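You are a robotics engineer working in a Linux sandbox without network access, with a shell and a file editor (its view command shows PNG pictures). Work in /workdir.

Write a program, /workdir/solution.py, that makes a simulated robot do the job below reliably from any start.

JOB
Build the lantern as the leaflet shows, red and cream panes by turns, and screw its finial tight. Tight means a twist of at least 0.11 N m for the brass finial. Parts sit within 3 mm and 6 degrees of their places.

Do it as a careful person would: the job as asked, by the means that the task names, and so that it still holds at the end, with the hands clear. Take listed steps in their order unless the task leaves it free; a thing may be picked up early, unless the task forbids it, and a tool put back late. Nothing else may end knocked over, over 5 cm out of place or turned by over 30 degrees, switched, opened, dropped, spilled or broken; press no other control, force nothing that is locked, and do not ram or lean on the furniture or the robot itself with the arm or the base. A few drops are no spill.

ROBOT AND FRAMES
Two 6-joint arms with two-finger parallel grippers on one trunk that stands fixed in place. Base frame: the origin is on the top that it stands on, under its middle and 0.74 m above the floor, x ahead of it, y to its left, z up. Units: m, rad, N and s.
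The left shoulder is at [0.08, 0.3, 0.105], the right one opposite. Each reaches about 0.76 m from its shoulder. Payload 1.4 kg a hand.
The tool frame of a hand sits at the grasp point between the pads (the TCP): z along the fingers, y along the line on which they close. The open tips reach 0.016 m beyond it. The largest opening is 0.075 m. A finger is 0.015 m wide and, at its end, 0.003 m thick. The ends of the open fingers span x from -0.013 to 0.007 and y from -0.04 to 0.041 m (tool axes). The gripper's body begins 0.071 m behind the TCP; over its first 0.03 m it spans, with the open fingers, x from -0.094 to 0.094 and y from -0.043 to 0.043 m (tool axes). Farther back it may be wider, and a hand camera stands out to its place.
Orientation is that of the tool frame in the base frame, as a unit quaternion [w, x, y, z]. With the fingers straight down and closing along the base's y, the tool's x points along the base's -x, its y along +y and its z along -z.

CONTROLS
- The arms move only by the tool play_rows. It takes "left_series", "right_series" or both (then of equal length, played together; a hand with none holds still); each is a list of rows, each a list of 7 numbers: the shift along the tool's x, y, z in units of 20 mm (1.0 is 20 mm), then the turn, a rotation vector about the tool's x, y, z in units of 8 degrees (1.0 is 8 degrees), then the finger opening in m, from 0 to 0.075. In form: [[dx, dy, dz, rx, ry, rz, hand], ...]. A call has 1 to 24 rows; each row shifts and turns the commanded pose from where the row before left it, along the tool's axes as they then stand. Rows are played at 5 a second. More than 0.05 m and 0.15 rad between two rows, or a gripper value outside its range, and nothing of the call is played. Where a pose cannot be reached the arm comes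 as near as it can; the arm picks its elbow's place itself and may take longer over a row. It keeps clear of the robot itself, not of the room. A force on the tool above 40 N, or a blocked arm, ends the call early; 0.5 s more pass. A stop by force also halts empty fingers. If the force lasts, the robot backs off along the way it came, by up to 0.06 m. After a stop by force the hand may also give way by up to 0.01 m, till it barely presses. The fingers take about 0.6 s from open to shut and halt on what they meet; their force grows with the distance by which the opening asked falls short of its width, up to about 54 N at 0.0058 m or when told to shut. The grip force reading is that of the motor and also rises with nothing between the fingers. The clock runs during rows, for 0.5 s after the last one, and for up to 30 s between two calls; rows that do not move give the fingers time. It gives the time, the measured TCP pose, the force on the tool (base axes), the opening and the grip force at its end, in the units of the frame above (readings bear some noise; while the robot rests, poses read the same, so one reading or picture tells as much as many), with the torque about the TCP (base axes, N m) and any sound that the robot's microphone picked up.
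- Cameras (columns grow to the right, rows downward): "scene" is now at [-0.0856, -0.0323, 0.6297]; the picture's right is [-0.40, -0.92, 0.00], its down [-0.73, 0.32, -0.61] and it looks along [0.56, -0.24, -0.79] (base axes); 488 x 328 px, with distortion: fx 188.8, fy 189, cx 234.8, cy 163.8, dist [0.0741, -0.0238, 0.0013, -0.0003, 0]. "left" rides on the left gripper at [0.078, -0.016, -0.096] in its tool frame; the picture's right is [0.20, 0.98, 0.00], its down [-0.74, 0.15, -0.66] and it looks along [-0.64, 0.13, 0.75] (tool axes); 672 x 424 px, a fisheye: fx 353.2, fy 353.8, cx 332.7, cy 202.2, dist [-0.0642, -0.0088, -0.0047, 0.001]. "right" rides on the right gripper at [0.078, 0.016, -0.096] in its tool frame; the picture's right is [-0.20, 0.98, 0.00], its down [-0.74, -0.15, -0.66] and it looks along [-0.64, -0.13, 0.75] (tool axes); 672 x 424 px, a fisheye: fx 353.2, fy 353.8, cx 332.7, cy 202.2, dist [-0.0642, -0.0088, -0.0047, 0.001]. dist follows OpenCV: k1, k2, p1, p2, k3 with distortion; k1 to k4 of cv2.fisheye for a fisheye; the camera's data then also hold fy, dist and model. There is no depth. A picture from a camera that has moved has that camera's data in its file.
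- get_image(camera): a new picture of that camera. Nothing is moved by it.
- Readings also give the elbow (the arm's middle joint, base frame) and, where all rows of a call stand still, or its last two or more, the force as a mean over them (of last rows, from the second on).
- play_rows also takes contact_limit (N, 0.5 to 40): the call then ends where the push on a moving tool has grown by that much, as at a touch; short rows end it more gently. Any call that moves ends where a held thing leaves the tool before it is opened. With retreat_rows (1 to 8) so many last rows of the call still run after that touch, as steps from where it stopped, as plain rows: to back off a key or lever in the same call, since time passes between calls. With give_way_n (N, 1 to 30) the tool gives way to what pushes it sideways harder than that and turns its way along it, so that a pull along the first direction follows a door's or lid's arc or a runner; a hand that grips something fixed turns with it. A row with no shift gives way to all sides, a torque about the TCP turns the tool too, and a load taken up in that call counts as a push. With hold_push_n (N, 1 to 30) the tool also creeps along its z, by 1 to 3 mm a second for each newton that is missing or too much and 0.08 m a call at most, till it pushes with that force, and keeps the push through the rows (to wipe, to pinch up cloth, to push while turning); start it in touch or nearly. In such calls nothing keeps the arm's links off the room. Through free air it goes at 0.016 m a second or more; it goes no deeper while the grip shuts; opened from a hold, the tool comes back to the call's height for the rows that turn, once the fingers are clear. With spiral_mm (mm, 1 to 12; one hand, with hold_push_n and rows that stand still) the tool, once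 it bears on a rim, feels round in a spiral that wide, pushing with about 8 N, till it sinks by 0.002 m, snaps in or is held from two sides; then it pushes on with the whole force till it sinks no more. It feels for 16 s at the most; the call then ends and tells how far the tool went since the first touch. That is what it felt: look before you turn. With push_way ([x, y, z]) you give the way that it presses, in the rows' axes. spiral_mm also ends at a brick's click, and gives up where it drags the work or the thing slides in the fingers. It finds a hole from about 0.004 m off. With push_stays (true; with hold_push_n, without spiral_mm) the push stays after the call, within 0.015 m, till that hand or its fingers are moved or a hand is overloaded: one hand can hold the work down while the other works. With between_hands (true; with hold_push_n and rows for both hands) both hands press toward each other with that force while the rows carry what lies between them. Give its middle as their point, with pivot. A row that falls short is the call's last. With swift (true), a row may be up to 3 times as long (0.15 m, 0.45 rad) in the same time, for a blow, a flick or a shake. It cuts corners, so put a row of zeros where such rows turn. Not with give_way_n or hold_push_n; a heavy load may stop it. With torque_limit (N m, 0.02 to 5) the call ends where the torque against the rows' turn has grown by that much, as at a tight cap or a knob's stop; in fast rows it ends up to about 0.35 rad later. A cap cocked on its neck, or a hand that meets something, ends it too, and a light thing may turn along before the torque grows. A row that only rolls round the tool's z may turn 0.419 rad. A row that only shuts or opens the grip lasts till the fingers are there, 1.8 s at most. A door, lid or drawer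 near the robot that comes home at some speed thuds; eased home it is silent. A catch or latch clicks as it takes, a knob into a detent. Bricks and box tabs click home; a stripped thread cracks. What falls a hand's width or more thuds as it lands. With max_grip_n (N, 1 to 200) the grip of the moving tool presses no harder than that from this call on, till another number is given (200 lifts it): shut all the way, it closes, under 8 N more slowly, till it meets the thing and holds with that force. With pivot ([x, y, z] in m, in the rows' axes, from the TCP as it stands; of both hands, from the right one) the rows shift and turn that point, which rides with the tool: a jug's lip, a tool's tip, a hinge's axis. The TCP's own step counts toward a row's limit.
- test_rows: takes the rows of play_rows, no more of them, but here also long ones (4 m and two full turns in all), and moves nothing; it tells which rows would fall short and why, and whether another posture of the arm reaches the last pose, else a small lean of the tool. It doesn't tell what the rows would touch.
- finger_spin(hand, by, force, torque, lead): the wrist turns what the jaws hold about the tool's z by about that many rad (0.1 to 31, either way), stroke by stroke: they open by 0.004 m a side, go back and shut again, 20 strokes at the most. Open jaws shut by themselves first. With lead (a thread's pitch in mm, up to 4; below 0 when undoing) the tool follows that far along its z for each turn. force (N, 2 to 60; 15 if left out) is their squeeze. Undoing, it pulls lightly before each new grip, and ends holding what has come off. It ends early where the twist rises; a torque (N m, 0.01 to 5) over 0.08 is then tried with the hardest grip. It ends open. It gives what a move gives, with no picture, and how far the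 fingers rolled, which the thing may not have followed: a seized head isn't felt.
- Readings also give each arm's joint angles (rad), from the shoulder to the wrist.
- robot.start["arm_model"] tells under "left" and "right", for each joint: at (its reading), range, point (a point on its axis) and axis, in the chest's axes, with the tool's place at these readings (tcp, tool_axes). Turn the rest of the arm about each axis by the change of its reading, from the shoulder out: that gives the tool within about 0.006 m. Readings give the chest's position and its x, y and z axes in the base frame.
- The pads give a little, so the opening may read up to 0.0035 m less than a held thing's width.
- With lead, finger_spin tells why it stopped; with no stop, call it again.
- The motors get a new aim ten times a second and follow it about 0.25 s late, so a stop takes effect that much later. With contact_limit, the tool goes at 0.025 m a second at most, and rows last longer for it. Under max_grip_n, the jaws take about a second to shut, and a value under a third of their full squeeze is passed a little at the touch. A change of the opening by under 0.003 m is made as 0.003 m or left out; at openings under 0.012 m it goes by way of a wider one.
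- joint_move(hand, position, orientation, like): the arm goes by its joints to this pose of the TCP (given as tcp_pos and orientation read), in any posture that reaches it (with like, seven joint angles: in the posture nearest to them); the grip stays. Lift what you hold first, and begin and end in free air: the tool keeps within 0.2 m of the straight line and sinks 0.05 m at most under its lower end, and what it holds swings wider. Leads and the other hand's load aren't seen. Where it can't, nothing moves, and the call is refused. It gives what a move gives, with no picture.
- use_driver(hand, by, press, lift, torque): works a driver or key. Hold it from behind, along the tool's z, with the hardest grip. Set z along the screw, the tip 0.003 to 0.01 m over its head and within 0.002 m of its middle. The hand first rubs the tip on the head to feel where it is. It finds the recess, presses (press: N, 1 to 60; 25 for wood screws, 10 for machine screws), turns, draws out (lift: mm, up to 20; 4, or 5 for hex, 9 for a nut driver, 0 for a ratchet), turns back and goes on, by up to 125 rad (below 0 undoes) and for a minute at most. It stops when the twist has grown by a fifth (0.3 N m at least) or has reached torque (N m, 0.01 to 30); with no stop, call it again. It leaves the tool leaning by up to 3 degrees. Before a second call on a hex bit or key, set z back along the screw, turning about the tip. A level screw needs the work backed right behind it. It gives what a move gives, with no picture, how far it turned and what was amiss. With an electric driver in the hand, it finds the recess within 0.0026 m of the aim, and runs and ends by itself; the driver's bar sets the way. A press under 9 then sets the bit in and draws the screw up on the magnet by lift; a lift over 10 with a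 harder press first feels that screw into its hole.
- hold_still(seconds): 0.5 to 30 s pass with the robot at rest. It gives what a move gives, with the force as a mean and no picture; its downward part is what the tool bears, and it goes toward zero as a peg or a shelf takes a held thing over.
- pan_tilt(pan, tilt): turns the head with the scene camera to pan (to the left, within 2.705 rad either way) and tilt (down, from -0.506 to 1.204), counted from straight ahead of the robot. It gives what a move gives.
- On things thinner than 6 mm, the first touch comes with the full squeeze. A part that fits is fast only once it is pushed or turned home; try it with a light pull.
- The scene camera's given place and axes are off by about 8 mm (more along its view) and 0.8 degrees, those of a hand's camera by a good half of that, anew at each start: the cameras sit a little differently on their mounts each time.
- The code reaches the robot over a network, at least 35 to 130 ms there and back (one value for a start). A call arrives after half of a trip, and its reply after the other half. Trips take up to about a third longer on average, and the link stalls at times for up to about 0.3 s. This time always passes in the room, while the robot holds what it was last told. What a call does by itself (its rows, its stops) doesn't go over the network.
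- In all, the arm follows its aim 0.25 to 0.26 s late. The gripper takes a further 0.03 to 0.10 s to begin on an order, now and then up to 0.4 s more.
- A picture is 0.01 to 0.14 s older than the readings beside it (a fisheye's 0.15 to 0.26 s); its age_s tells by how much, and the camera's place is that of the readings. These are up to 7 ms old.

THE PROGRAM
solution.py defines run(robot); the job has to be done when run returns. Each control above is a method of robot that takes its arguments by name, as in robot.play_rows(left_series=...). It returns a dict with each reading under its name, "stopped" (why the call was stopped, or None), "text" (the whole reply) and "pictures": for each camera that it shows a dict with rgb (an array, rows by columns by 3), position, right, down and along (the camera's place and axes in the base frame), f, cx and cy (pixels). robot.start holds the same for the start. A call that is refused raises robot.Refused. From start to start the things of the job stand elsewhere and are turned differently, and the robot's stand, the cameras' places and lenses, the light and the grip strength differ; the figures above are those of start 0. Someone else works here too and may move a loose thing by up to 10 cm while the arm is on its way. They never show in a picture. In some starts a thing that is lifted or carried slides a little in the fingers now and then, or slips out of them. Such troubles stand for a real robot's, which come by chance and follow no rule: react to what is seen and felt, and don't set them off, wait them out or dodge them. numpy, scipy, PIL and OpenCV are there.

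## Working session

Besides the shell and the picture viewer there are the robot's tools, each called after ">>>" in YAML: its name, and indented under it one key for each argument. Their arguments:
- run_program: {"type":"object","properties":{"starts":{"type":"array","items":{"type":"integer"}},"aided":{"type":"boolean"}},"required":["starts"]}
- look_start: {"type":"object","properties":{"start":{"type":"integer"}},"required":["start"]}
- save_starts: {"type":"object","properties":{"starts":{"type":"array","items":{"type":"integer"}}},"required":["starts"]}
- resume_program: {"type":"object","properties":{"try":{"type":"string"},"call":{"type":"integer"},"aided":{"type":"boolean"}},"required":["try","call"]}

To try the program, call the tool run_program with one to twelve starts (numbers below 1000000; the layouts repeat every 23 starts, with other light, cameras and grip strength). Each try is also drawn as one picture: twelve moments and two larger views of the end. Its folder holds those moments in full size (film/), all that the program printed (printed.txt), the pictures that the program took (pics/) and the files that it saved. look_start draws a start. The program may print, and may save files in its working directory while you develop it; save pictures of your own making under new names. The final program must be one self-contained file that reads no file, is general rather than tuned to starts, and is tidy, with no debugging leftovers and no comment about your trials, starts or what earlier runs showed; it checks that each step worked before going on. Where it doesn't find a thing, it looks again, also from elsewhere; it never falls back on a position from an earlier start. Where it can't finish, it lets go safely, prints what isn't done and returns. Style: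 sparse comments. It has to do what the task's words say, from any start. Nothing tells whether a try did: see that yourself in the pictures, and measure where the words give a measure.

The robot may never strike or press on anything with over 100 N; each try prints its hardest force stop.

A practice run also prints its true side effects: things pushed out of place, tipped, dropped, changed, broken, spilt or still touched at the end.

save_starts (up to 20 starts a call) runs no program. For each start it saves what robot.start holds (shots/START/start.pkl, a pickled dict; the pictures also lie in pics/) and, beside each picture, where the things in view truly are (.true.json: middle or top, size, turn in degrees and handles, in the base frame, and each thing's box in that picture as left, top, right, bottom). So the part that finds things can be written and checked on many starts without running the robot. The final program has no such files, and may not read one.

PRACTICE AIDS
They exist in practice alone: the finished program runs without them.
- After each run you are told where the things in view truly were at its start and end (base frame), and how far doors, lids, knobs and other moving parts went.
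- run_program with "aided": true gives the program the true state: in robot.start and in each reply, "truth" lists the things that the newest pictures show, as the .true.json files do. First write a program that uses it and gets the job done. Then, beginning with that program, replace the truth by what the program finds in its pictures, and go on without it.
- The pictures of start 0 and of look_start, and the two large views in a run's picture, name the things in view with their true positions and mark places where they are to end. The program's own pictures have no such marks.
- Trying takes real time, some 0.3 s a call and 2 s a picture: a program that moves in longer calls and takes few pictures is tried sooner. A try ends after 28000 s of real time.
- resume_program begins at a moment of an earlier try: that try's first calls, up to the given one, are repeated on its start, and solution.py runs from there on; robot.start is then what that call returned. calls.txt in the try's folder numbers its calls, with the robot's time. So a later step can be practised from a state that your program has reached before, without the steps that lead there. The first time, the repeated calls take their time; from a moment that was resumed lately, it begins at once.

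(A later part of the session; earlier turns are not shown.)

```bash
cd /workdir; cat src/g_work.py src/h_hand.py
```

```text
# ---------------------------------------------------------------- the workplace

class Part:
    """A loose part with its pose, or one that sits on a host."""

    def __init__(self, name, model, t=None, host=None):
        self.name, self.model = name, model
        self.leave(t, host)

    def leave(self, t, host=None):
        self.place, self.host, self.astray = t, host, False

    @property
    def pose(self):
        return placed(self.place, self.host)

    def solids(self):
        return [moved_solid(s, self.pose) for s in self.model.solids]


class Lost(Trouble):
    """A part is not where it was."""

    def __init__(self, part):
        super().__init__(f"the {part.name} is not where it was")
        part.astray = True


def placed(t, host):
    return t if host is None else host.pose @ t


def level(t):
    return flat(t[0, 3], t[1, 3], heading(t[:3, 0]))


def found(t, name):
    if t is None:
        raise Trouble(f"the {name} is not to be seen")
    return t


def reaching(side, radius, around, z, yaw=0, tilt=0, out=0):
    """A tool pose by its radius and bearing from the shoulder; angles in degrees."""
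    p = shoulder(side) * [1, 1, 0] + bearing(around * DEG) * radius + z * Z
    return pose(p, rot(bearing((around - 90) * DEG) * out * DEG) @ hand_axes((around + yaw) * DEG, tilt * DEG))


SURVEY = ([(0.15, a, 0.195, 0, 14) for a in (-50, -15, 20, 55)]
          + [(0.25, a, 0.205, -80, 0, 15) for a in (55, 20, -15)]
          + [(0.25, a, 0.205, 80, 0, 15) for a in (-15, -50, -85)]
          + [(0.36, a, 0.205, 80, 0, 20) for a in (-50, -20, 15)])
ROUGH = np.r_[[6 * MM] * 3, [1.2 * DEG] * 3]
WIDE = (8, 6, 5, 4, 3, 2, 2, 1.5)


class Workplace:
    """Knows where everything is, and moves a hand among it."""

    def __init__(self, robot):
        self.arm, self.other = Arm(robot, "right"), Arm(robot, "left")
        self.base, self.roof = Part("base", BASE), Part("roof", ROOF)
        self.candle, self.finial = Part("candle", CANDLE), Part("finial", FINIAL)
        self.rack, self.post_rack = Part("pane rack", PANE_RACK), Part("post rack", POST_RACK)
        self.parts, self.posts, self.panes, self.fixed = [], [], [], []
        self.held = self.in_hand = None
        self.offsets = itertools.cycle((0, 12, -12, 6, -6))

    def known(self, *without):
        """The parts that are thought to be where they were last seen."""
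        return [p for p in self.parts if p not in without and self.held not in (p, p.host or p)
                and (p is self.base or not p.astray or self.held is not None)]

    def solids(self, *without):
        return self.fixed + self.other.bulk() + [s for p in self.known(*without) for s in p.solids()]

    def built(self):
        return [p for p in self.parts if self.base in (p, p.host)]

    def racked(self):
        return [p for p in self.panes if p.host is self.rack and p is not self.held]

    def lantern(self):
        """A model of the base with what is built on it."""
        m = Model().include(BASE, np.eye(4))
        for part in self.parts:
            if part.host is self.base and part.name in ("post", "roof"):
                m.include(part.model, part.place)
            elif part.host is self.base:
                m.solids += [moved_solid(s, part.place) for s in part.model.solids]
        return m

    def covers(self, pic, *without):
        """The solids that may hide something in a picture."""
        carried = self.held is not None and self.held not in without
        return self.solids(*without) + ([moved_solid(s, pic.tool @ self.in_hand) for s in self.held.model.solids]
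                                        if carried else [])

    def room(self, *without, opening=None):
        load = None if self.held is None else moved_balls(self.held.model.balls, self.in_hand)
        return Room(self.arm, self.solids(*without), load, opening)

    def way_to(self, tool):
        room, (goal, spare) = self.room(), self.arm.motors(tool)
        if spare <= -0.005:
            return None
        margin = 0.012 if self.held in self.panes else 0.018 + self.arm.doubt
        return room.route(self.arm.q, goal, margin) or room.route(self.arm.q, goal, 0.009)

    def travel(self, tool):
        path = self.way_to(tool)
        if not path:
            raise Trouble("no free way for the hand")
        if not self.arm.follow([q for q in path for _ in range(2)][:-1], 0.5 if self.held in self.panes else 1.0):
            self.arm.play([])
            self.check_grip()
            raise Trouble("the hand was stopped on its way")

    def check_grip(self):
        if self.held is not None and self.arm.width < 0.002:
            part, self.held, self.arm.load = self.held, None, 0.0
            part.leave(self.arm.tool @ self.in_hand)
            raise Lost(part)

    def open_to(self, opening):
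        """Sets the empty fingers, once nothing stands in their way."""
        rooms = [self.room(opening=o) for o in np.linspace(self.arm.opening, opening, 4)]
        for _ in range(5):
            if min(room.clearance(self.arm.q) for room in rooms) < min(0.005, rooms[0].clearance(self.arm.q)) - MM:
                self.arm.slide(eased(self.arm, shifted(self.arm.tool, Z * 0.015)), rest=0)
        self.arm.opening = opening

    def viewpoints(self, point, count, distances, without):
        """Free tool poses that show a point from different sides."""
        room, others, options, chosen = self.room(), self.solids(*without), [], []
        for t in views_of(self.arm, point, distances):
            q, spare = self.arm.motors(t)
            eye = (t @ self.arm.mount())[:3, 3]
            if spare > 0.03 and room.clearance(q) > 0.02 and not hidden(point[None], eye, others, 0.004)[0]:
                options.append((t, q, unit(eye - point)))
        while options and len(chosen) < count:
            best = max(options, key=lambda o: min([length(o[2] - c[2]) for c in chosen] + [9])
                       - 0.1 * apart(o[1], self.arm.q))
            chosen.append(best)
            options = [o for o in options if length(o[2] - best[2]) > 0.15]
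        return [t for t, _, _ in sorted(chosen, key=lambda c: c[1][5])]

    def pictures_of(self, point, count, distances=(0.16, 0.2), without=()):
        pics = []
        for t in self.viewpoints(point, count, distances, without):
            self.travel(t)
            pics.append(self.arm.picture())
        return pics

    def rise(self):
        """Takes both hands up from where they start, and the left one aside."""
        for arm in (self.other, self.arm):
            p = arm.tool[:3, 3]
            around = bearing_from(arm.side, p) / DEG
            arm.slide(reaching(arm.side, radius_from(arm.side, p) - 0.02, around, 0.165, 0, 8), rest=0)
            aside = 40 if arm.side == "left" else around
            arm.follow([arm.motors(reaching(arm.side, 0.24, aside, 0.225, 0, 19))[0]], rest=0)

    def look_round(self):
        """Pictures of the whole table from above, each time from other places."""
        pics, offset = [], next(self.offsets)
        for radius, around, *rest in SURVEY:
            tool = eased(self.arm, reaching("right", radius, around + offset, *rest))
            q = self.arm.motors(tool)[0]
            if not self.fixed:
                self.arm.follow([q])
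            elif self.room().clearance(q) > 0.012 and self.way_to(tool):
                self.travel(tool)
            else:
                continue
            pics.append(self.arm.picture(18 if self.arm.doubt else 6))
            if self.held is not None:
                blind_out(pics[-1], moved_balls(self.held.model.balls, pics[-1].tool @ self.in_hand))
        return pics

    def sightings(self, pics, part, others=()):
        fits = [(p, fit(p, part.model, part.pose, ROUGH, WIDE, others)) for p in pics]
        return [(p, f) for p, f in fits if f.seen > 120 and f.match > 0.55]

    def survey(self):
        """Finds all parts, and learns the arm's errors from how base and roof look from different sides."""
        arm, pics = self.arm, self.look_round()
        gains = TABLE_COLOUR / table_colour(pics)
        arm.gains = arm.gains * gains
        for pic in pics:
            pic.balance(gains)
        fingers = camera_on_hand("right", pics[:6])
        if fingers:
            arm.errors[MOUNT] = gap(CAMERA["right"], fingers[0])

        def adjust(*sightings):
            found(sightings[0] or None, "base")
            places = calibrate(arm, [seen for seen in sightings if seen], fingers)
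            for part, t in zip((self.base, self.roof), places):
                part.leave(t)
            for p in pics:
                arm.place(p)

        for pic in pics:
            arm.place(pic, 8)
        base, loose = self.base, [self.roof, self.candle, self.finial]
        adjust([(p, f) for p in pics for f in [spot_base(p)] if f])
        adjust(self.sightings(pics, base))
        table = TableMap(pics)
        self.list_racks(table, [base])
        for part in loose:
            part.leave(found(self.seek(part, table), part.name))
            self.parts.append(part)
        pics += self.pictures_of(apply(base.pose, 0.025 * Z), 5, (0.19,), [base])
        if fit(pics[-1], BASE, base.pose, ROUGH, WIDE, self.solids(base)).match < 0.35:
            raise Lost(base)
        for _ in range(2):
            adjust(*(self.sightings(pics, p, self.solids(p)) for p in (base, self.roof)))
        self.list_racks(TableMap(pics), [base] + loose)

    def list_racks(self, table, loose):
        """Notes both racks with their stock, and the leaflet, the other kit and the trunk as things to keep off."""
        posts = level(found(find_post_rack(table), "post rack"))
        panes = level(found(find_pane_rack(table), "pane rack"))
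        self.post_rack.leave(posts)
        self.rack.leave(panes)
        self.posts = [Part("post", POST, posts @ t) for t in POST_PLACES]
        self.panes = [Part("pane", RED, t, self.rack) for t in PANE_PLACES]
        self.posts.sort(key=lambda p: p.pose[:2, 3] @ (0.3, 1))
        self.panes.sort(key=lambda p: p.pose[0, 3])
        self.parts = loose + self.posts + self.panes
        leaflet = pose(X * (self.panes[-1].pose[0, 3] + 0.062), rot(Y * 15 * DEG))
        self.fixed = [moved_solid(POST_RACK.solids[-1], posts), moved_solid(PANE_RACK.solids[-1], panes),
                      box_solid((0, -1, -0.1), (0.3, 1, 0.5), leaflet),
                      box_solid((0.12, posts[1, 3] + 0.1, 0), (1, 1, 0.07)),
                      box_solid((-0.075, -0.045, 0), (0.015, 0.045, 0.7))]
        reds = np.array([redness(table.pics, p.pose, self.solids(p)) for p in self.panes])
        if np.isnan(reds).any() or np.sort(reds)[3] - np.sort(reds)[2] < 0.15:
            raise Trouble("red and cream panes can't be told apart")
        for k in np.argsort(reds)[:3]:
            self.panes[k].model = CREAM

    def seek(self, part, table):
        """Searches the table for a part."""
        near = [p for p in (self.base, self.roof) if p is not part and p is not self.held and p in self.parts]
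        if part is self.base:
            taken = [(p.pose[:3, 3], 0.14) for p in near if p.host is None]
            t = find_hexagon(table, self.lantern(), self.solids(*self.built()), taken)
            return t if t is None else same_turn(t, part.pose)
        others = self.solids(part)
        if part is self.roof:
            return find_hexagon(table, ROOF, others, [(self.base.pose[:3, 3], 0.14)])
        if part is self.candle:
            return find_candle(table, others, [])
        if part is self.finial:
            return find_finial(table, others, [(self.base.pose[:3, 3], 0.09)])
        return None

    def scour(self, part, pics):
        """Finds a part that has fallen or been knocked over, and looks at it from close by."""
        model, others, before = part.model, self.solids(part), part.pose
        alike = [p for p in self.known(part) if model is not CANDLE or p.model is CREAM]
        known = [moved_balls(p.model.balls, p.pose) for p in alike]
        fits, tried = [refine(pics, model, t, others) for t in [before] + strays(pics, model, known, before[:3, 3])], []
        for match, t in sorted(fits, key=lambda f: -f[0]):
            middle = apply(t, model.middle)
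            if match > 0.4 and len(tried) < 3 and all(length(middle - p) > 0.01 for p in tried):
                tried.append(middle)
                part.leave(t)
                match, t = refine(pics + self.pictures_of(middle, 4, without=[part]), model, t, others)
                if match > 0.56:
                    return t if part.name in ("pane", "roof") else t @ flat(0, 0, heading(-t[2]))
        part.leave(before)
        raise Lost(part)

    def locate(self, part, table):
        """Looks for a part where it was, and then all over the table."""
        if part.host is not None or part.name not in ("post", "pane"):
            model, own = (self.lantern(), self.built()) if part is self.base else (part.model, [part])
            least = 0.33 if self.roof in own[1:] else 0.5
            t = best_of([confirm(table.pics, model, [part.pose], ROUGH / 3, self.solids(*own), 20)], 1.0, least)
            if t is not None:
                return part.leave(t if part.host is None else part.place, part.host)
        t = self.seek(part, table)
        part.leave(self.scour(part, table.pics) if t is None and part is not self.base else found(t, part.name))


# ---------------------------------------------------------------- picking and placing

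def spin(a):
    return flat(0, 0, a * DEG)


def hold(height, tilt, back=0.0, yaw=0.0):
    """A tool pose in a part's axes; angles in degrees."""
    return spin(yaw) @ pose((-back, 0, height), hand_axes(0, tilt * DEG))


def pane_hold(height, tilt):
    """Beyond a tilt of 15 degrees the camera no longer sees the pane's foot."""
    return hold(height, tilt, 0.016 - tilt * 0.0005, 90)


def tip_hold(height, tilt, reach):
    """A hold on a lying part, in which the fingertips come so far beyond its middle."""
    tips = 0.016 * abs(np.sin(tilt * DEG)) + 0.006 * abs(np.cos(tilt * DEG))
    return hold(height, tilt, np.sign(tilt) * (tips - reach))


def tip_holds(model, heights, reaches):
    """Those at all angles in which the part stays clear of the palm."""
    tilts = (-130, -116, -103, -90, -76, -62, -50, -35, -20, 20, 35, 45, 56, 64, 76, 90, 103, 116, 124)
    holds = [(abs(t) / 30 - 150 * r + 15 * (heights[0] - h), tip_hold(h, t, r))
             for h, r, t in itertools.product(heights, reaches, tilts)]
    return [(cost, g) for cost, g in holds if moved_balls(model.balls, inv(g))[:, 2].min() > -0.048]


# How a part is gripped and seated. holds are (cost, tool pose) choices, turns the motions that leave the part the same,
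# depth how far it goes into its seat, and play how far off it may land there, across the fingers and along them.
Grasp = collections.namedtuple("Grasp", "holds turns width opening force depth play spread weight", defaults=[0.0])

ROUND = [spin(a) for a in range(0, 360, 15)]
GRASPS = {
    "base": Grasp([(abs(t - 4) / 20, hold(0.0378, t)) for t in (-4, 4, 12)], ROUND,
                  0.0462, 0.062, 40, 0.012, None, ON_TABLE, 5.0),
    "candle": Grasp([(abs(t - 8) / 20, hold(0.04, t)) for t in (-8, 0, 8, 16, 24)], ROUND,
                    0.038, 0.06, 20, 0.009, (1.2 * MM, 1.2 * MM), ON_TABLE),
    "post": Grasp([(abs(t - 10) / 20 + 250 * (h - 0.133), hold(h, t)) for t in range(2, 27, 4) for h in (0.133, 0.143)],
                  ROUND, 0.0126, 0.032, 45, 0.012, (1.6 * MM, 1.6 * MM), np.r_[3 * MM, 3 * MM, MM, DEG, DEG, DEG]),
    "pane": Grasp([(abs(t - 10) / 20 + 1.2 * (t > 15) + cost, pane_hold(h, t))
                   for t in range(0, 26, 5) for cost, h in ((0, 0.114), (0.5, 0.122), (1.5, 0.106))], ROUND[::12],
                  0.005, 0.032, 50, 0.013, (0.6 * MM, 1.1 * MM),
                  np.r_[3 * MM, 3 * MM, MM, 0.3 * DEG, 2 * DEG, 1.5 * DEG]),
    "roof": Grasp([(abs(t - 20) / 20, hold(0.056, t, 0, yaw)) for t in (14, 20, 26, 32) for yaw in (0, 15, 30, 45)],
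                  ROUND[::4], 0.0296, 0.05, 50, 0.012, (1.5 * MM, 1.5 * MM), ON_TABLE, 2.0),
    "finial": Grasp([(abs(t - 52) / 20, hold(0.017, t, 0.008)) for t in (34, 40, 46, 52, 58, 64)], ROUND,
                    0.0248, 0.048, 30, 0.0035, (0.9 * MM, 0.9 * MM), ON_ITS_SIDE),
}

# Grasps that only serve to put a part down another way.
FALLEN = np.r_[3 * MM, 3 * MM, 0.7 * MM, 0.3 * DEG, 0.3 * DEG, 2 * DEG]
MAKESHIFTS = {name: [GRASPS[name]._replace(**change) for change in changes] for name, changes in {
    "candle": [dict(holds=tip_holds(CANDLE, [0.035], [0.008]), spread=ON_ITS_SIDE)],
    "post": [dict(holds=tip_holds(POST, [0.118, 0.09], [0.004, 0.01]), spread=FALLEN,
                  turns=ROUND + [t @ upended(POST) for t in ROUND])],
    "pane": [dict(holds=[(10 * (0.11 - h), hold(h, t, 0.004, 90)) for t in (10, 20) for h in (0.106, 0.096, 0.086)]),
             dict(holds=[(cost + 5, g) for cost, g in tip_holds(RED, [0.12, 0.09, 0.05, 0.012], [0.0005, 0.007])],
                  width=PANE[1], opening=0.066, force=20, spread=FALLEN)],
    "finial": [dict(holds=[(abs(t - 90) / 8, tip_hold(0.014, s * t, 0.008))
                           for t in (48, 62, 76, 90, 104, 118, 132) for s in (1, -1)])],
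}.items()}

EAVE = BASE_R * np.cos(30 * DEG)
PINCHES = [spin(side) @ pose((EAVE + 0.008, 0, 0.015), hand_axes(np.pi, 90 * DEG)) @ spin(roll)
           for side in range(30, 360, 60) for roll in (-90, 90)]


def squeezed(in_hand, flat_sided):
    """A part's pose in the tool's axes, once the pads have centred it."""
    side, z = in_hand[:3, np.abs(in_hand[1, :2]).argmax()], in_hand[:3, 2]
    t = turned(in_hand, swing(side, Y * np.sign(side[1])) if flat_sided else swing(z, z * [1, 0, 1]), np.zeros(3))
    return shifted(t, -Y * t[1, 3])


def between_pads(in_hand, wobble):
    """The covariance of a held part's pose; it slides and turns mostly in the pads' plane."""
    root = spread_at(np.eye(4), [1.5 * MM, 0.6 * MM, 1.5 * MM, wobble, DEG, wobble], in_hand)
    return root @ root.T


class Search:
    """Where a seat may lie from where it was seen, given the taps that missed it."""
    STEP = 0.2 * MM

    def __init__(self, play):
        steps = np.arange(-30, 31) * self.STEP
        self.grid, self.play = np.stack(np.meshgrid(steps, steps, indexing="ij"), -1), np.array(play)
        far = ((self.grid / [0.7 * MM, 1.2 * MM]) ** 2).sum(-1)
        self.odds, self.taps = np.exp(-far / 2) + 0.05 * np.exp(-far / 12), 0

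    def hits(self, at):
        return 0.85 * np.exp(-0.7 * (((self.grid - at) / self.play) ** 2).sum(-1) ** 2)

    def missed(self, at):
        self.odds *= 1 - self.hits(at)
        self.taps += 1

    def best(self):
        merit = cv2.filter2D(self.odds, -1, self.hits(0.0), borderType=cv2.BORDER_CONSTANT)
        return self.grid[np.unravel_index(merit.argmax(), merit.shape)]


def way_out(arm, tool):
    return [eased(arm, shifted(tool, Z * h)) for h in (0.012, 0.024, 0.036)]


def backed(tool, back, aside=0.0):
    return tool @ pose((aside, 0, -back))


def ways_to_pinch(room, roof):
    """(merit, tool poses) choices that lead the left hand to the roof's eave, the roomiest first."""
    ways = []
    for g, (share, first, second) in itertools.product(PINCHES, ((1.0, 0.11, 0.08), (0.3, 0.075, 0.055))):
        tools = [backed(roof @ g, *step) for step in ((first, 0.02), (second, 0.02), (0.03, 0.0), (0.0, 0.0))]
        space = min(min(0.2 * spare, room.clearance(q)) for q, spare in map(room.arm.motors, tools))
        if space > 0.008:
            ways.append((share * space, tools))
    return sorted(ways, key=lambda way: -way[0])


def strain(room, tools):
    """How near tool poses come to the arm's limits and to other things; infinite where they fail."""
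    solved = [room.arm.motors(t) for t in tools]
    spare = min(s for _, s in solved)
    if spare < 0.005:
        return np.inf
    clear = min(room.clearance(q) for q, _ in solved)
    if clear < 0.0015:
        return np.inf
    q = solved[0][0]
    return (max(0.0, 0.05 / spare - 0.5) + max(0.0, 0.008 / clear - 0.7) + 0.1 * abs(q[5])
            + 2 * max(0.0, 62 * DEG - q[2]))


def easiest(options, strain_of):
    """Of (cost, option) pairs, the least sum of cost and strain, and its option."""
    best = (np.inf, None)
    for cost, option in sorted(options, key=lambda o: o[0]):
        if cost >= best[0]:
            break
        best = min(best, (cost + strain_of(option), option), key=lambda b: b[0])
    return best


class Reach:
    """How hard it is for the hand to hold a part with one grasp."""

    def __init__(self, arm, solids, grasp):
        self.arm, self.grasp = arm, grasp
        self.open, self.shut = (Room(arm, solids, None, opening) for opening in (grasp.opening, grasp.width))

    def effort(self, tool):
        """The strain of coming to the part with open fingers, and of lifting it out of its fit with shut ones."""
        near = strain(self.open, [tool, shifted(tool, Z * (self.grasp.depth + 0.005))])
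        if np.isinf(near):
            return near
        return near + 0.5 * (strain(self.open, way_out(self.arm, tool)) + strain(self.shut, [tool]))

    def turn(self, t, g):
        """The least effort of a hold on the part at a pose, and the turn of the part that gives it."""
        return easiest([(0, s) for s in self.grasp.turns], lambda s: self.effort(t @ s @ g))

    def holds_at(self, t):
        """The (cost, hold) choices that work at a pose."""
        holds = [(cost + self.turn(t, g)[0], g) for cost, g in self.grasp.holds]
        return [(cost, g) for cost, g in holds if cost < np.inf]

    def hold(self, start, target):
        """The easiest tool pose, in the part's axes, that takes it from one pose to another; or None."""
        def both_ends(g):
            cost = self.turn(start, g)[0]
            return cost if np.isinf(cost) else cost + self.turn(target, g)[0]

        g = easiest(self.grasp.holds, both_ends)[1]
        return g if g is None else self.turn(start, g)[1] @ g
```

```bash
cd /workdir; cat src/i_build.py
```

```text
NEARBY = np.r_[2 * MM, 2 * MM, 1.2 * MM, 0.3 * DEG, 0.3 * DEG, 0.6 * DEG]
SWAY = np.r_[2 * MM, 2 * MM, MM, 0.4 * DEG, 0.4 * DEG, 1.5 * DEG]
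ORIGIN = np.zeros(3)


class Hand(Workplace):
    """Takes parts and seats them."""

    def __init__(self, robot):
        super().__init__(robot)
        self.grasp, self.planned_hold, self.unsure = None, None, False

    def reach(self, part, grasp=None):
        riders = [p for p in self.parts if p.host is part]
        return Reach(self.arm, self.solids(part, *riders), grasp or GRASPS[part.name])

    def leaned(self, part):
        """A part's pose once it is gripped; a pane can lean in the rack, which brings a far one within reach."""
        t = part.pose
        if part.host is not self.rack or radius_from("right", t[:3, 3]) < 0.38:
            return t
        return turned(t, -2.5 * DEG * t[:3, 1] * np.sign(t[1, 1]), apply(t, 0.006 * Z))

    def resting(self, part):
        """The pose for which a hold is chosen; a part may seem sunk into the table by some millimetres."""
        balls = moved_balls(part.model.balls, part.pose)
        return shifted(self.leaned(part), Z * max(0.0, (balls[:, 3] - balls[:, 2]).max()))

    def hold_for(self, part, target):
        return self.reach(part).hold(self.resting(part), target)

    def best_hold(self, part, target):
        g = self.hold_for(part, target)
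        if g is None:
            raise Trouble(f"the hand can't get at the {part.name}")
        return g

    def see(self, part, spread):
        """Looks at a part once more, or at the rack or the lantern that it sits in."""
        pic = self.arm.picture()
        if part.host in (self.base, self.rack):
            return self.see_host(part.host, pic)
        if spread is FALLEN:
            root = spread_at(pose(apply(part.pose, part.model.middle)), FALLEN, part.pose)
            spread = root @ root.T
        f = fit(pic, part.model, part.pose, spread, WIDE, self.covers(pic, part))
        if f.match < 0.3:
            raise Lost(part)
        part.leave(f.pose)

    def see_rack(self, pic):
        model = make_pane_rack([(p.model, p.place) for p in self.racked()])
        f = fit(pic, model, level(self.rack.pose), NEARBY, WIDE, self.covers(pic, *self.racked()))
        if f.seen > 40 and f.match > 0.3:
            self.rack.leave(f.pose)

    def see_lantern(self, pic):
        f = fit(pic, self.lantern(), level(self.base.pose), NEARBY, WIDE, self.covers(pic, *self.built()))
        if f.seen > 40 and f.match < 0.32:
            raise Lost(self.base)
        if f.seen > 40:
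            self.base.leave(f.pose)

    def see_roof(self, pic):
        f = fit(pic, ROOF, self.roof.pose, SWAY, WIDE, self.covers(pic, *self.built()))
        if f.seen < 40 or f.match < 0.32:
            raise Lost(self.roof)
        self.roof.leave(inv(self.base.pose) @ f.pose, self.base)

    def see_host(self, host, pic):
        if host is not None:
            {self.roof: self.see_roof, self.base: self.see_lantern, self.rack: self.see_rack}[host](pic)

    def see_held(self, pic, least=0.0):
        """Finds how the part lies in the fingers, and how far it has slid; less than least doesn't count."""
        part, pic = self.held, between_fingers(pic)
        t = pic.tool @ self.in_hand
        others = self.solids() + [s for p in self.parts if p.host is part for s in p.solids()]
        for twin in self.posts if part.name == "post" else ():
            if twin is not part:
                blind_out(pic, moved_balls(POST.balls, twin.pose), 2)
        f = fit(pic, part.model, t, between_pads(self.in_hand, 0.03 * DEG), WIDE, others)
        f = fit(pic, part.model, t, between_pads(self.in_hand, 0.2 * DEG), (1.5, 1.5), others, f.pose)
        far = hunt(pic, part.model, t, pic.tool, SLID, others, 1000)
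        f = far if far.match > f.match + 0.08 else f
        slid = length(gap(t, f.pose)[:3]) if f.seen > 20 and f.match > 0.3 else 0.0
        if slid > least:
            self.in_hand = inv(pic.tool) @ f.pose
        return slid

    def approach(self, part, g, grasp):
        """Brings the open fingers round a part."""
        arm, self.grasp = self.arm, grasp
        self.open_to(grasp.opening)
        self.travel(way_out(arm, part.pose @ g)[-1])
        self.see(part, grasp.spread)
        arm.sync()
        way_in = way_out(arm, part.pose @ g)[1::-1] + [shifted(part.pose @ g, Z * 0.001)]
        if not arm.follow([arm.motors(t)[0] for t in way_in], pace=0.25, rest=0):
            raise Lost(part)
        arm.steer(ORIGIN, (part.pose @ g)[:3, 3], [MM, 1.2 * MM, 1.5 * MM])

    def take(self, part, g, grasp):
        arm, self.planned_hold = self.arm, g
        g = inv(part.pose) @ self.leaned(part) @ g
        self.approach(part, g, grasp)
        arm.play([], rest=2)
        self.see(part, grasp.spread)
        if grasp.spread is FALLEN:
            arm.lower(ORIGIN, (part.pose @ g)[2, 3] - 0.002)
        if abs(arm.grip(0, max_grip_n=grasp.force, rest=6) - grasp.width) > 0.003:
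            arm.grip(grasp.opening)
            raise Lost(part)
        self.held, self.in_hand = part, squeezed(inv(arm.tool) @ part.pose, part.name == "pane")
        self.unsure = False
        self.lift(part.pose[:3, 2] if part.name == "post" and lean(part.pose) < 20 * DEG else Z)

    def lift(self, way):
        self.arm.load = self.grasp.weight
        self.arm.slide(shifted(self.arm.tool, way * (self.grasp.depth + 0.006)), step=0.004, pace=0.15)
        self.check_grip()
        if self.grasp.width != PANE[0]:
            self.see_held(self.arm.picture())

    def free_spots(self, part, poses_at):
        """(cost, pose) choices of free places on the table; poses_at gives the part's poses at a place and bearing."""
        room, options = Room(self.arm, self.solids(part)), []
        for radius, around in itertools.product(np.arange(0.2, 0.45, 0.035), np.arange(-80, 75, 8) * DEG):
            p = shoulder("right") * [1, 1, 0] + radius * bearing(around)
            outwards = self.rack.pose[1, 3] - p[1]
            cost = 8 * length((p - self.arm.tool[:3, 3])[:2]) + 40 * max(0.0, outwards)
            for t in poses_at(p, around) if outwards < 0.11 else ():
                clear = room.gaps(moved_balls(part.model.balls, t), table=False).min()
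                if clear > 0.012:
                    options.append((cost + 150 * max(0.0, 0.035 - clear), t))
        return options

    def upright_spots(self, part):
        yaws = range(0, 180, 30) if part.name == "pane" else [0]
        return self.free_spots(part, lambda p, around: [flat(*p[:2], around + a * DEG) for a in yaws])

    def square(self):
        """Stands a pane that has slid on the table between loose fingers, and grips it anew."""
        arm, g = self.arm, self.planned_hold
        empty, spots = Room(arm, self.solids(), None, 0.011), self.upright_spots(self.held)
        spots += [(cost, t @ spin(180)) for cost, t in spots]
        t = easiest(spots, lambda t: strain(empty, [t @ g, shifted(t @ g, Z * 0.03)]))[1]
        self.travel(shifted(found(t, "free place") @ g, Z * 0.03))
        arm.sync()
        arm.slide(shifted(t @ g, Z * 0.018), step=0.004, pace=0.15, rest=0)
        arm.lower(ORIGIN, g[2, 3] - 0.004)
        self.check_grip()
        arm.relax()
        t, seen = level(arm.tool @ self.in_hand), False
        for _ in range(5):
            tool = t @ (g if seen else spin(0 if g[1, 2] > 0 else 180) @ pane_hold(g[2, 3], 8))
            arm.grip(0.011, rest=6)
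            arm.slide(tool, step=0.003, pace=0.15, rest=0)
            arm.steer(ORIGIN, tool[:3, 3], [MM, 1.2 * MM, 1.5 * MM])
            arm.grip(0, max_grip_n=self.grasp.force, rest=8)
            self.in_hand = squeezed(inv(arm.tool) @ t, True)
            self.check_grip()
            pic, t = between_fingers(arm.picture()), arm.tool @ self.in_hand
            shift = foot_shift(pic, t)
            if seen and (shift is None or abs(shift) < 0.0015):
                break
            seen = shift is not None
            t = level(t @ pose(near_edge(pic, t) * (shift if seen else 0.012)))
            self.in_hand = squeezed(inv(arm.tool) @ t, True)
        self.unsure = False
        self.lift(Z)

    def let_go(self, t, host=None):
        arm, grasp = self.arm, self.grasp
        arm.load = 0.0
        arm.relax()
        if grasp.width == PANE[0]:
            # A pane that still rocks would fall against the side of its slot.
            arm.grip(0.011, rest=40)
        else:
            arm.grip(grasp.width + 0.004, rest=6)
        arm.grip(grasp.opening - 0.004, rest=2)
        self.held.leave(t, host)
        self.held = None
        self.lift_hand()

    def lift_hand(self):
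        self.arm.follow([self.arm.motors(t)[0] for t in way_out(self.arm, self.arm.tool)], pace=0.3)

    def set_down(self, t):
        """Puts what the hand holds on the table, or a post in its rack."""
        arm = self.arm
        if self.held.name == "post" and lean(t) < 1:
            return self.put(t, None)
        self.travel(shifted(t @ inv(self.in_hand), Z * 0.018))
        if self.look(None)[1] > 0.003:
            self.travel(shifted(t @ inv(self.in_hand), Z * 0.018))
        arm.sync()
        arm.slide(shifted(t @ inv(self.in_hand), Z * 0.004), step=0.004, pace=0.15, rest=0)
        arm.lower(self.in_hand[:3, 3], t[2, 3] - 0.006)
        self.check_grip()
        t = arm.tool @ self.in_hand
        if self.held.name == "pane" and lean(t) < 20 * DEG:
            # A pane topples unless it is let go within a degree or two of upright.
            arm.settle(shifted(level(t), Z * (t[2, 3] + 0.001)) @ inv(self.in_hand), 0.15 * DEG)
        self.let_go(level(t) if lean(t) < 20 * DEG else t)

    def put_away(self):
        """Puts what the hand holds down, wherever its hold allows."""
        reach, g = self.reach(self.held, self.grasp), inv(self.in_hand)
        t = easiest(self.stations(self.held), lambda t: reach.turn(t, g)[0])[1]
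        self.set_down(found(t, "free place") @ reach.turn(t, g)[1])

    def over(self, seat, host, height, aside=ORIGIN):
        """The tool pose that holds the part over the mouth of its seat."""
        return shifted(placed(seat, host) @ inv(self.in_hand), Z * (self.grasp.depth + height) + aside)

    def look(self, host):
        """Looks at the host and at the held part; gives how far that has slid, where one picture tells."""
        self.check_grip()
        pic = self.arm.picture()
        if self.held is not self.roof:
            self.see_host(host, pic)
        return pic, 0.0 if self.grasp.width == PANE[0] else self.see_held(pic, 1.5 * MM)

    def bring(self, seat, host):
        """Carries the part to just before its seat; gives the seat, turned as the hand likes it."""
        part = self.held
        for _ in range(3):
            if part.name == "pane" and self.unsure:
                self.square()
            turn = self.reach(part, self.grasp).turn(placed(seat, host), inv(self.in_hand))[1]
            if turn is None:
                if host is not None:
                    self.put_away()
                raise Trouble(f"the {part.name} lies awry in the fingers")
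            turned_seat, aside = seat @ turn, 0.008 * Z
            if host is self.base and (part.name == "pane" or part.name == "post" and len(self.racked()) < 6):
                aside = 0.032 * unit(host.pose[:3, :3] @ seat[:3, 3] * [1, 1, 0]) + 0.002 * Z
            self.travel(eased(self.arm, self.over(turned_seat, host, 0.005, aside)))
            pic, slid = self.look(host)
            self.unsure = part.name == "pane" and pane_has_slid(between_fingers(pic), pic.tool @ self.in_hand)
            if slid < 0.003 and not self.unsure:
                break
        return turned_seat

    def tap(self, seat, host, search):
        """Taps the part on its seat a few times, each at the likeliest place; true once it has sunk in."""
        arm, part, grasp = self.arm, self.held, self.grasp
        across = unit(self.over(seat, host, 0)[:3, 1] * [1, 1, 0])
        axes = np.array([across, np.cross(Z, across)])

        def rim():
            return placed(seat, host)[:3, 3] + Z * grasp.depth

        def foot():
            return apply(arm.tool, self.in_hand[:3, 3]) - rim()

        def aim(aside):
            goal = rim() + aside + 0.0035 * arm.arc(rim())
            return arm.steer(self.in_hand[:3, 3], goal, np.r_[search.play / 2, 1.6 * MM])

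        arm.sync()
        for count in range(5):
            aside = search.best() @ axes
            arm.slide(self.over(seat, host, 0.004 if count else 0.006, aside), pace=0.15, rest=0)
            if part is self.roof:
                arm.settle(self.over(seat, host, 0.0035, aside))
            if count == 0:
                aim(aside)
                arm.play([], rest=2)
                if self.look(host)[1] > 0.004:
                    return False
            self.check_grip()
            if not aim(aside) and length(foot()[:2] - aside[:2]) > 0.002:
                return False
            here = foot()
            if arm.lower(self.in_hand[:3, 3], rim()[2] - min(0.005, 0.6 * grasp.depth)) and length(foot()[:2]) < 0.007:
                self.check_grip()
                if part is self.finial:
                    return True
                home = self.over(seat, host, -0.001 - grasp.depth, foot() * [1, 1, 0])
                arm.slide(home, step=0.002, pace=0.08, rest=0)
                arm.lower(self.in_hand[:3, 3], rim()[2] - grasp.depth - 0.003)
                if foot()[2] < -0.55 * grasp.depth:
                    return True
                arm.slide(self.over(seat, host, 0.002, foot() * [1, 1, 0]), step=0.002, pace=0.15, rest=0)
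            elif foot()[2] > 0.0025 and part.name == "pane":
                return False
            search.missed(axes @ (here - arm.arc(rim()) * here[2]))
        return False

    def put(self, seat, host):
        """Brings what the hand holds into its seat on a host."""
        arm, part, grip = self.arm, self.held, None
        for _ in range(7):
            turned_seat = self.bring(seat, host)
            again = self.in_hand is grip
            if not again:
                grip, search = self.in_hand, Search(self.grasp.play)
            before, sunk, self.unsure = arm.tool, False, True
            try:
                sunk = self.tap(turned_seat, host, search)
                self.unsure = again or search.taps < 5
            finally:
                if not sunk:
                    arm.slide(shifted(arm.tool, Z * 0.003), pace=0.15, rest=0)
                    arm.slide(before, pace=0.15, rest=0)
            if sunk:
                self.check_grip()
                self.let_go(turned_seat, host)
                return self.see_host(host, arm.picture())
        raise Trouble(f"the {part.name} doesn't go in")

    def stations(self, part):
        """(cost, pose) choices of where a part may be put down."""
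        if part.name == "post":
            holes = [self.post_rack.pose @ t for t in POST_PLACES]
            spots = [(0, t) for t in holes if all(length(gap(t, p.pose)[:3]) > 0.012 for p in self.known(part))]
        else:
            spots = self.upright_spots(part)
        if part in (self.base, self.roof):
            return spots + ([(0, level(part.pose))] if part.pose[2, 3] < 0.01 else [])
        return spots + [(cost + 3, t) for cost, t in self.free_spots(
            part, lambda p, around: [lying(part.model, p, around + a * DEG) for a in (-80, 80)])]

    def restand(self, part, target):
        """Puts a part down so that the hand can take it as it needs to, or at least so that it lies more handily."""
        @functools.lru_cache(None)
        def onward(k):
            t = stations[k][1]
            cost = easiest(holds, lambda g: usual.turn(t, g)[0])[0]
            if lean(t) < 1 or cost < np.inf:
                return cost
            return 8 + reaches[-1].turn(t, tip_hold(2 * part.model.middle[2] - 0.012, 56, 0.0))[0]

        def strain_of(choice):
            reach, g, k = choice
            cost = reach.turn(stations[k][1], g)[0]
            return cost if np.isinf(cost) else cost + onward(k)

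        usual, stations = self.reach(part), self.stations(part)
        holds = usual.holds_at(target)
        reaches = [self.reach(part, grasp) for grasp in MAKESHIFTS.get(part.name, ())]
        picks = [(cost, reach, g) for reach in reaches for cost, g in reach.holds_at(self.resting(part))]
        picks.sort(key=lambda p: p[0])
        choice = holds and easiest([(cost + more, (reach, g, k)) for cost, reach, g in picks[:10]
                                    for k, (more, _) in enumerate(stations)], strain_of)[1]
        if not choice:
            raise Trouble(f"the hand can't get at the {part.name}")
        reach, g, k = choice
        part.leave(part.place @ reach.turn(self.resting(part), g)[1], part.host)
        self.take(part, g, reach.grasp)
        self.set_down(stations[k][1] @ reach.turn(stations[k][1], g)[1])

    def fetch(self, part, target):
        """Takes a part so that it can be brought to a target."""
        for _ in range(2):
            if self.hold_for(part, target) is None:
                self.restand(part, target)
        self.take(part, self.best_hold(part, target), GRASPS[part.name])


class Builder(Hand):
    def handy_place(self):
        """A free place for the base at which one hand reaches all its seats with ease, and the other its roof."""
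        def pinch_strain(t):
            ways = ways_to_pinch(left, shifted(t, Z * ROOF_Z))
            return 6 * max(0.0, 0.012 - ways[0][0]) if ways else 0.3

        now, options = level(self.base.pose), []
        room, left = Room(self.arm, self.solids(self.base, self.candle)), Room(self.other, self.fixed, None, OPEN)
        for radius, around in itertools.product(np.arange(0.23, 0.305, 0.01), np.arange(-40, 60, 2) * DEG):
            t = same_turn(flat(*(shoulder("right") + radius * bearing(around))[:2], around), now)
            clear = room.gaps(moved_balls(BASE.balls, t), table=False).min()
            crowding = (3 * max(0.0, 0.03 - clear) + 0.3 * max(0.0, 0.055 - clear)
                        + max(0.0, 0.22 - length(gap(t, self.roof.pose)[:2])))
            options.append((abs(radius - 0.27) + 0.1 * length(gap(now, t)[:3]) + crowding, t))
        return easiest(options, pinch_strain)[1]

    def draw_base_near(self):
        target = self.handy_place()
        d = gap(level(self.base.pose), target)
        if self.held is None and (length(d[:3]) > 0.015 or abs(d[5]) > 6 * DEG):
            g = self.hold_for(self.base, target)
            if g is not None:
                self.take(self.base, g, GRASPS["base"])
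        if self.held is self.base:
            self.set_down(target)
            self.see(self.base, ON_TABLE)

    def install(self, part, seat):
        target = self.base.pose @ seat
        if part is self.roof and self.held is None:
            g = self.best_hold(part, target)
            self.open_to(OPEN)
            self.travel(shifted(target @ self.reach(part).turn(target, g)[1] @ g, Z * 0.016))
            self.see_lantern(self.arm.picture())
        if self.held is None:
            self.fetch(part, target)
        self.put(seat, self.base)

    def next_of(self, parts, seat):
        """One that can be taken as it stands comes first, since that leaves more room round one that has fallen."""
        loose = [p for p in parts if p.host is not self.base]
        if self.held in loose:
            return self.held
        if self.held is not None:
            self.put_away()
        handy = (p for p in loose if self.hold_for(p, self.base.pose @ seat) is not None)
        return next(handy, max(loose, key=lambda p: lean(p.pose) > 20 * DEG))

    def near_to_far(self, seats):
        return sorted(seats, key=lambda t: radius_from("right", (self.base.pose @ t)[:3, 3]))

    def fill(self, parts, seats):
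        """Puts those of some like parts that are still loose into the seats that are still empty."""
        for seat in seats:
            if not any(p.host is self.base and length(gap(p.place, seat)[:3]) < 0.01 for p in parts):
                self.install(self.next_of(parts, seat), seat)

    def check_posts(self, pics):
        """Posts that have been knocked count as loose again; true if all still stand."""
        for post in self.posts:
            t = knocked(pics, post.pose, self.solids(post)) if post.host is self.base else None
            if t is not None:
                match, fitted = refine(pics, POST, t, self.solids(post))
                post.leave(fitted if match > 0.45 else t)
                post.astray = match <= 0.45
        return all(post.host is self.base for post in self.posts)

    def slants(self):
        """How far each pane leans in its slot, as seen from above the others."""
        angles, votes, pics = np.arange(-5, 5.1, 0.25) * DEG, {pane: [] for pane in self.panes}, []
        self.open_to(GRASPS["pane"].opening)
        above = [way_out(self.arm, pane.pose @ self.best_hold(pane, pane.pose))[-1] for pane in self.panes]
        for tool in sorted(above, key=lambda t: self.arm.motors(t)[0][5]):
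            self.travel(tool)
            pic = self.arm.picture()
            self.see_lantern(pic)
            pics.append(pic)
            for pane in self.panes:
                poses = [pane.pose @ pose(r=rot(Y * a)) for a in angles]
                scores = sweep(pic, pane.model, poses, 1.5, self.solids(pane), tag=SILK)
                if scores.max() > 0.55 and length((tool - pane.pose)[:2, 3]) > 0.03:
                    votes[pane].append(angles[scores.argmax()])
        if not self.check_posts(pics):
            raise Trouble("a post has been knocked")
        for pane in self.panes:
            if not votes[pane]:
                raise Lost(pane)
        return [np.median(votes[pane]) for pane in self.panes]

    def straighten_panes(self):
        for _ in range(8):
            leaning = [pane for pane, slant in zip(self.panes, self.slants()) if abs(slant) > 1.4 * DEG]
            if not leaning:
                return
            for pane in leaning:
                self.approach(pane, self.best_hold(pane, pane.pose), GRASPS["pane"])
                self.arm.grip(0, max_grip_n=10, rest=8)
                self.held = pane
                self.let_go(pane.place, self.base)

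    def check_roof(self):
        self.see_roof(self.arm.picture())
        if self.roof.place[2, 3] > ROOF_Z + 0.0028 or lean(self.roof.place) > 1.6 * DEG:
            self.roof.leave(self.roof.pose)
            raise Trouble("the roof doesn't sit flat")

    def build_frame(self):
        if self.roof.host is None and self.held is None and self.roof.pose[2, 3] > 0.1:
            self.fetch(self.roof, self.roof.pose)
            self.put_away()
        if self.held is not None and self.grasp is not GRASPS[self.held.name]:
            self.put_away()
        self.fill([self.candle], [pose(Z * FLOOR)])
        if not any(p.host is self.base for p in self.posts) and self.held in (None, self.base):
            self.draw_base_near()
        self.fill(self.posts, self.near_to_far(map(socket_place, range(6)))[::-1])
        for model, slots in ((RED, (0, 2, 4)), (CREAM, (1, 3, 5))):
            self.fill([p for p in self.panes if p.model is model], self.near_to_far(map(slot_place, slots)))
        if self.roof.host is None:
            if self.held is None:
                self.straighten_panes()
            self.fill([self.roof], [pose(Z * ROOF_Z)])
            self.check_roof()
```

```bash
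cd /workdir; cat src/j_finial.py; cat dev/p23.py dev/drop.py dev/p19.py; ls runs | tail -12
```

```text
# ---------------------------------------------------------------- the finial

UNKNOWN_ARM = np.r_[[18 * MM] * 3, [4 * DEG] * 3]
TURNING = hold(0.02, 44, 0.005)
THREAD, TIGHT = 0.0065, 0.21


class Fitter(Builder):
    def __init__(self, robot):
        super().__init__(robot)
        self.steadied = self.tight = False
        self.pinches_tried = itertools.count()

    @contextlib.contextmanager
    def left_hand(self):
        self.arm, self.other = self.other, self.arm
        try:
            yield self.arm
        finally:
            self.arm, self.other = self.other, self.arm

    def steady_roof(self):
        """The frame sways, so the left hand holds the roof by its eave while the finial is turned."""
        self.open_to(OPEN)
        self.travel(reaching("right", 0.25, bearing_from("right", self.base.pose[:3, 3]) / DEG - 55, 0.2, 0, 15))
        with self.left_hand() as arm:
            ways = ways_to_pinch(Room(arm, self.solids(*self.built()), None, OPEN), self.roof.pose)
            if not ways:
                raise Trouble("the left hand can't get at the roof")
            *way, pinch = ways[next(self.pinches_tried) % len(ways)][1]
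            self.learn_left_arm(way)
            self.open_to(0.024)
            arm.sync()
            for back in (0.02, 0.0, -0.003):
                arm.slide(backed(pinch, back), step=0.004, pace=0.15, rest=0)
                arm.settle(backed(pinch, back))
                arm.play([], rest=2)
                f = fit(arm.picture(), self.lantern(), self.base.pose, NEARBY, WIDE)
                arm.origin = self.base.pose @ inv(f.pose) @ arm.origin
                if back > 0:
                    continue
                self.steadied = 0.002 < arm.grip(0, max_grip_n=50, rest=6) < 0.008
                if self.steadied:
                    return
                arm.grip(0.024)
        raise Trouble("the left hand gets no hold of the roof")

    def learn_left_arm(self, way):
        """Learns the left arm's errors from how the lantern looks on the way to it."""
        arm = self.arm
        arm.grip(OPEN)
        pics, seen = [arm.picture(18)], []
        for tool in way:
            self.travel(tool)
            pic = arm.picture(10)
            f = hunt(pic, self.lantern(), self.base.pose, pic.pose, UNKNOWN_ARM / (3 if seen else 1))
            if f.seen < 120 or f.match < 0.36:
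                raise Lost(self.base)
            pics, seen = pics + [pic], seen + [(pic, f)]
            place, = calibrate(arm, [seen], camera_on_hand("left", pics))
            arm.origin = level(self.base.pose) @ inv(place) @ arm.origin

    def withdraw_left(self):
        with self.left_hand() as arm:
            if self.steadied:
                arm.relax()
                arm.grip(0.009, rest=6)
                arm.grip(0.022, rest=2)
                self.steadied = False
            if arm.tool[2, 2] > -0.5:
                arm.slide(backed(arm.tool, 0.05), step=0.005, pace=0.2, rest=0)
                self.travel(reaching("left", 0.24, 10, 0.225, 0, 19))

    def see_finial(self):
        """How far the finial stands above the hub."""
        pic = self.arm.picture()
        self.see_roof(pic)
        f = fit(pic, FINIAL, self.finial.pose, np.r_[0.5 * MM, 0.5 * MM, 2 * MM, [0.3 * DEG] * 3], WIDE)
        if f.match > 0.35:
            self.finial.leave(pose(Z * max(HUB_TOP, (inv(self.roof.pose) @ f.pose)[2, 3])), self.roof)
        return self.finial.place[2, 3] - HUB_TOP

    def round_finial(self, yaw):
        p = apply(self.base.pose, Z * (ROOF_Z + 0.001 + self.finial.place[2, 3]))
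        return flat(p[0], p[1], bearing_from("right", p) + yaw * DEG, p[2]) @ TURNING

    def swing_to(self, yaw, **options):
        now = wrap(heading(self.arm.tool[:3, 2]) - heading(self.round_finial(0)[:3, 2])) / DEG
        yaws = np.linspace(now, yaw, 2 + int(abs(yaw - now) / 4.5))[1:]
        return self.arm.follow([self.arm.motors(self.round_finial(y))[0] for y in yaws], rest=0, **options)

    def stroke(self, start, end, pace):
        """Turns the finial by one swing of the wrist; true where the twist stops it."""
        arm = self.arm
        self.swing_to(start)
        arm.steer(ORIGIN, self.round_finial(start)[:3, 3], [MM, 1.5 * MM, 1.5 * MM])
        held = abs(arm.grip(0, max_grip_n=28, rest=5) - 2 * FINIAL_R) < 0.004
        halted = held and not self.swing_to(end, pace=pace, torque_limit=TIGHT)
        stopped = halted and "torque" in (arm.reply["stopped"] or "")
        arm.relax()
        arm.grip(0.042, rest=3)
        if not held:
            raise Lost(self.finial)
        return stopped

    def screw_finial(self):
        self.open_to(0.042)
        self.travel(self.round_finial(30))
        stops = 0
        for n in range(48):
            if stops or n % 4 == 0:
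                self.arm.sync()
                left = self.see_finial()
            if stops and left > 0.001:
                self.stroke(-40, 52, 0.5)
                stops = 0
            stops = stops + 1 if self.stroke(54, -42, 1.0 if left > 0.0018 else 0.5) else 0
            if stops == 2:
                self.tight = True
                return self.lift_hand()
        raise Trouble("the finial doesn't come tight")

    def fit_finial(self):
        seat = pose(Z * (HUB_TOP + THREAD))
        if not self.steadied:
            self.steady_roof()
        if self.finial.host is None:
            if self.held is None:
                self.fetch(self.finial, self.roof.pose @ seat)
            self.put(seat, self.roof)
        self.screw_finial()
def probe(robot):
    robot=Counted(robot); w=Job(robot); NAME[0]='survey'
    class Enough(BaseException): pass
    rng=np.random.default_rng(int(abs(robot.start['truth'][0]['centre'][0])*1000)); dropped=set()
    _b=w.bring
    def bring(seat,host):
        p=w.held
        if p.name=='pane' and id(p) not in dropped and rng.random()<.85:
            PLAN['pane']=[int(rng.integers(3,8))]
        dropped.add(id(p)); return _b(seat,host)
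    w.bring=bring
    _f=w.fill
    w.fill=lambda parts,seats:_f(parts,seats[:len(parts)])
    def sp(): raise Enough()
    w.straighten_panes=sp
    _r=w.regain
    def regain():
        T=scene(robot) or []; say('! truth',[(t['name'][:3],t['centre'],t['yaw'],t['tilt']) for t in T if t['name'].endswith('silk pane') and (t['tilt']>3 or abs(t['centre'][2]-.069)>.002 and abs(t['centre'][2]-.084)>.002)])
        _r()
    w.regain=regain
    try:
        for n in range(4):
            w.persevere(3)
            bad=[p for p in w.panes if p.host is None and p is not w.held]
            say('! GIVE UP',[(mm(p.pose[:3,3]),p.astray) for p in bad])
            if not bad: break
            for p in bad:
                w.panes.remove(p); w.parts.remove(p)
                if not p.astray: w.fixed+=p.solids()
            w.rise=w.regain
    except Enough: pass
    except Exception as e:
        print('ERROR',NAME[0],repr(e)); say(traceback.format_exc()); w.arm.picture()
    say(offs(robot)); print(now(w.arm))
DROP=[None]
_ga=Counted.__getattr__
def _ga2(s,n):
    g=_ga(s,n)
    if n!='play_rows' or DROP[0] is None: return g
    def h(**k):
        rows=k['right_series']; at,width=DROP[0]
        if at>len(rows)-4 and len(rows)==24: DROP[0]=(max(at-24,0),width); return g(**k)
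        at=max(0,min(at,len(rows)-4)); DROP[0]=None; say('! DROP at row',at,'of',len(rows))
        rows=rows[:at]+[r[:6]+[width+.012] for r in rows[at:at+2]]+[[0.]*6+[width+.012]]*3+[[0.]*6+[0.]]*5
        g(right_series=rows[:-8]+rows[-8:-7]); o=dict(g(right_series=rows[-7:])); o['stopped']='dropped'; return o
    return h
Counted.__getattr__=_ga2
PLAN={}
_bring=Hand.bring
def _dbring(w,seat,host):
    if host is not None and PLAN.get(w.held.name):
        at=PLAN[w.held.name].pop(0)
        if at is not None: DROP[0]=(at,w.grasp.width)
    return _bring(w,seat,host)
Hand.bring=_dbring
def probe(robot):
    robot=Counted(robot); w=Job(robot); restore(w,'/workdir/runs/044_start38/state_c411.pkl'); w.arm.gains=np.array([1.14,.91,.82])
    PLAN.update(finial=[4]); w.rise=w.regain
    try:
        w.persevere(4); w.stand_down(); w.report(); say(offs(robot))
    except Exception as e:
        print('ERROR',NAME[0],repr(e)); say(traceback.format_exc()); say(offs(robot)); w.arm.picture()
    print(now(w.arm))
050_start48
050_start73
051_start17
051_start48
054_start55
055_start64
055_start65
055_start66
055_start68
055_start79
057_start48
057_start49
```

```bash
cd /workdir; ls runs/057_start48 | head -40; tail -30 runs/057_start48/calls.txt | cut -c1-400; grep -n "robot's body\|no way" -r runs/*/trace.txt runs/*/printed.txt runs/*/calls.txt | cut -c1-300 | head -30
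```

```text
calls.txt
film
film.png
log.pkl
pics
printed.txt
rec.pkl
solution.py
state_c105.pkl
state_c139.pkl
state_c173.pkl
state_c217.pkl
state_c250.pkl
state_c285.pkl
state_c322.pkl
state_c336.pkl
state_c369.pkl
state_c370.pkl
state_c371.pkl
state_c372.pkl
state_c42.pkl
state_c78.pkl
trace.txt
344 483.7 s get_image
345 485.9 s play_rows
346 486.0 s get_image
347 489.4 s play_rows
348 489.5 s get_image
349 492.1 s play_rows
350 492.1 s get_image
351 494.4 s play_rows
352 494.5 s get_image
353 500.0 s play_rows
354 501.0 s play_rows
355 501.1 s get_image
356 503.3 s play_rows
357 503.4 s get_image
358 505.6 s play_rows
359 505.7 s get_image
360 508.1 s play_rows
361 508.2 s get_image
362 510.4 s play_rows
363 510.5 s get_image
364 513.4 s play_rows
365 513.5 s get_image
366 547.4 s play_rows
367 547.4 s get_image
368 548.5 s play_rows
369 548.6 s get_image
370 548.8 s get_image
371 549.0 s get_image
372 549.1 s get_image
373 549.3 s get_image
runs/048_start46/trace.txt:29:   [set candle 243.8] right hand out of reach, approached as far as the arm can: row 13 (row 13: the arm would meet the robot's body; short by 0.004 m and 0.017 rad)
runs/048_start46/trace.txt:37:   [set candle 300.4] right hand out of reach, approached as far as the arm can: row 18 (row 18: the arm would meet the robot's body; short by 0.005 m and 0.017 rad)
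runs/057_start48/trace.txt:130:   [regain 548.5] right hand out of reach, approached as far as the arm can: row 2 (row 2: the arm would meet the robot's body; short by 0.004 m and 0.122 rad)
runs/010_start11/printed.txt:1:   [base 50.4] None right hand out of reach, approached as far as the arm can: row 6 (row 6: the arm would meet the robot's body; short by 0.002 m and 0.122 rad)
runs/011_start16/printed.txt:5:   [RED 128.5] None right hand out of reach, approached as far as the arm can: row 15 (row 15: the arm would meet the robot's body; short by 0.017 m and 0.105 rad)
runs/011_start16/printed.txt:6:   [RED 130.2] None right hand out of reach, approached as far as the arm can: row 1 (row 1: the arm would meet the robot's body; short by 0.005 m and 0.07 rad)
runs/011_start16/printed.txt:7:   [RED 131.9] None right hand out of reach, approached as far as the arm can: row 1 (row 1: the arm would meet the robot's body; short by 0.009 m and 0.105 rad)
runs/057_start48/printed.txt:2:Setback: it found no way there; nothing moved.
runs/057_start48/printed.txt:3:Setback: it found no way there; nothing moved.
runs/057_start48/printed.txt:4:Setback: it found no way there; nothing moved.
runs/057_start48/printed.txt:5:Setback: it found no way there; nothing moved.
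runs/057_start48/printed.txt:6:Setback: it found no way there; nothing moved.
```

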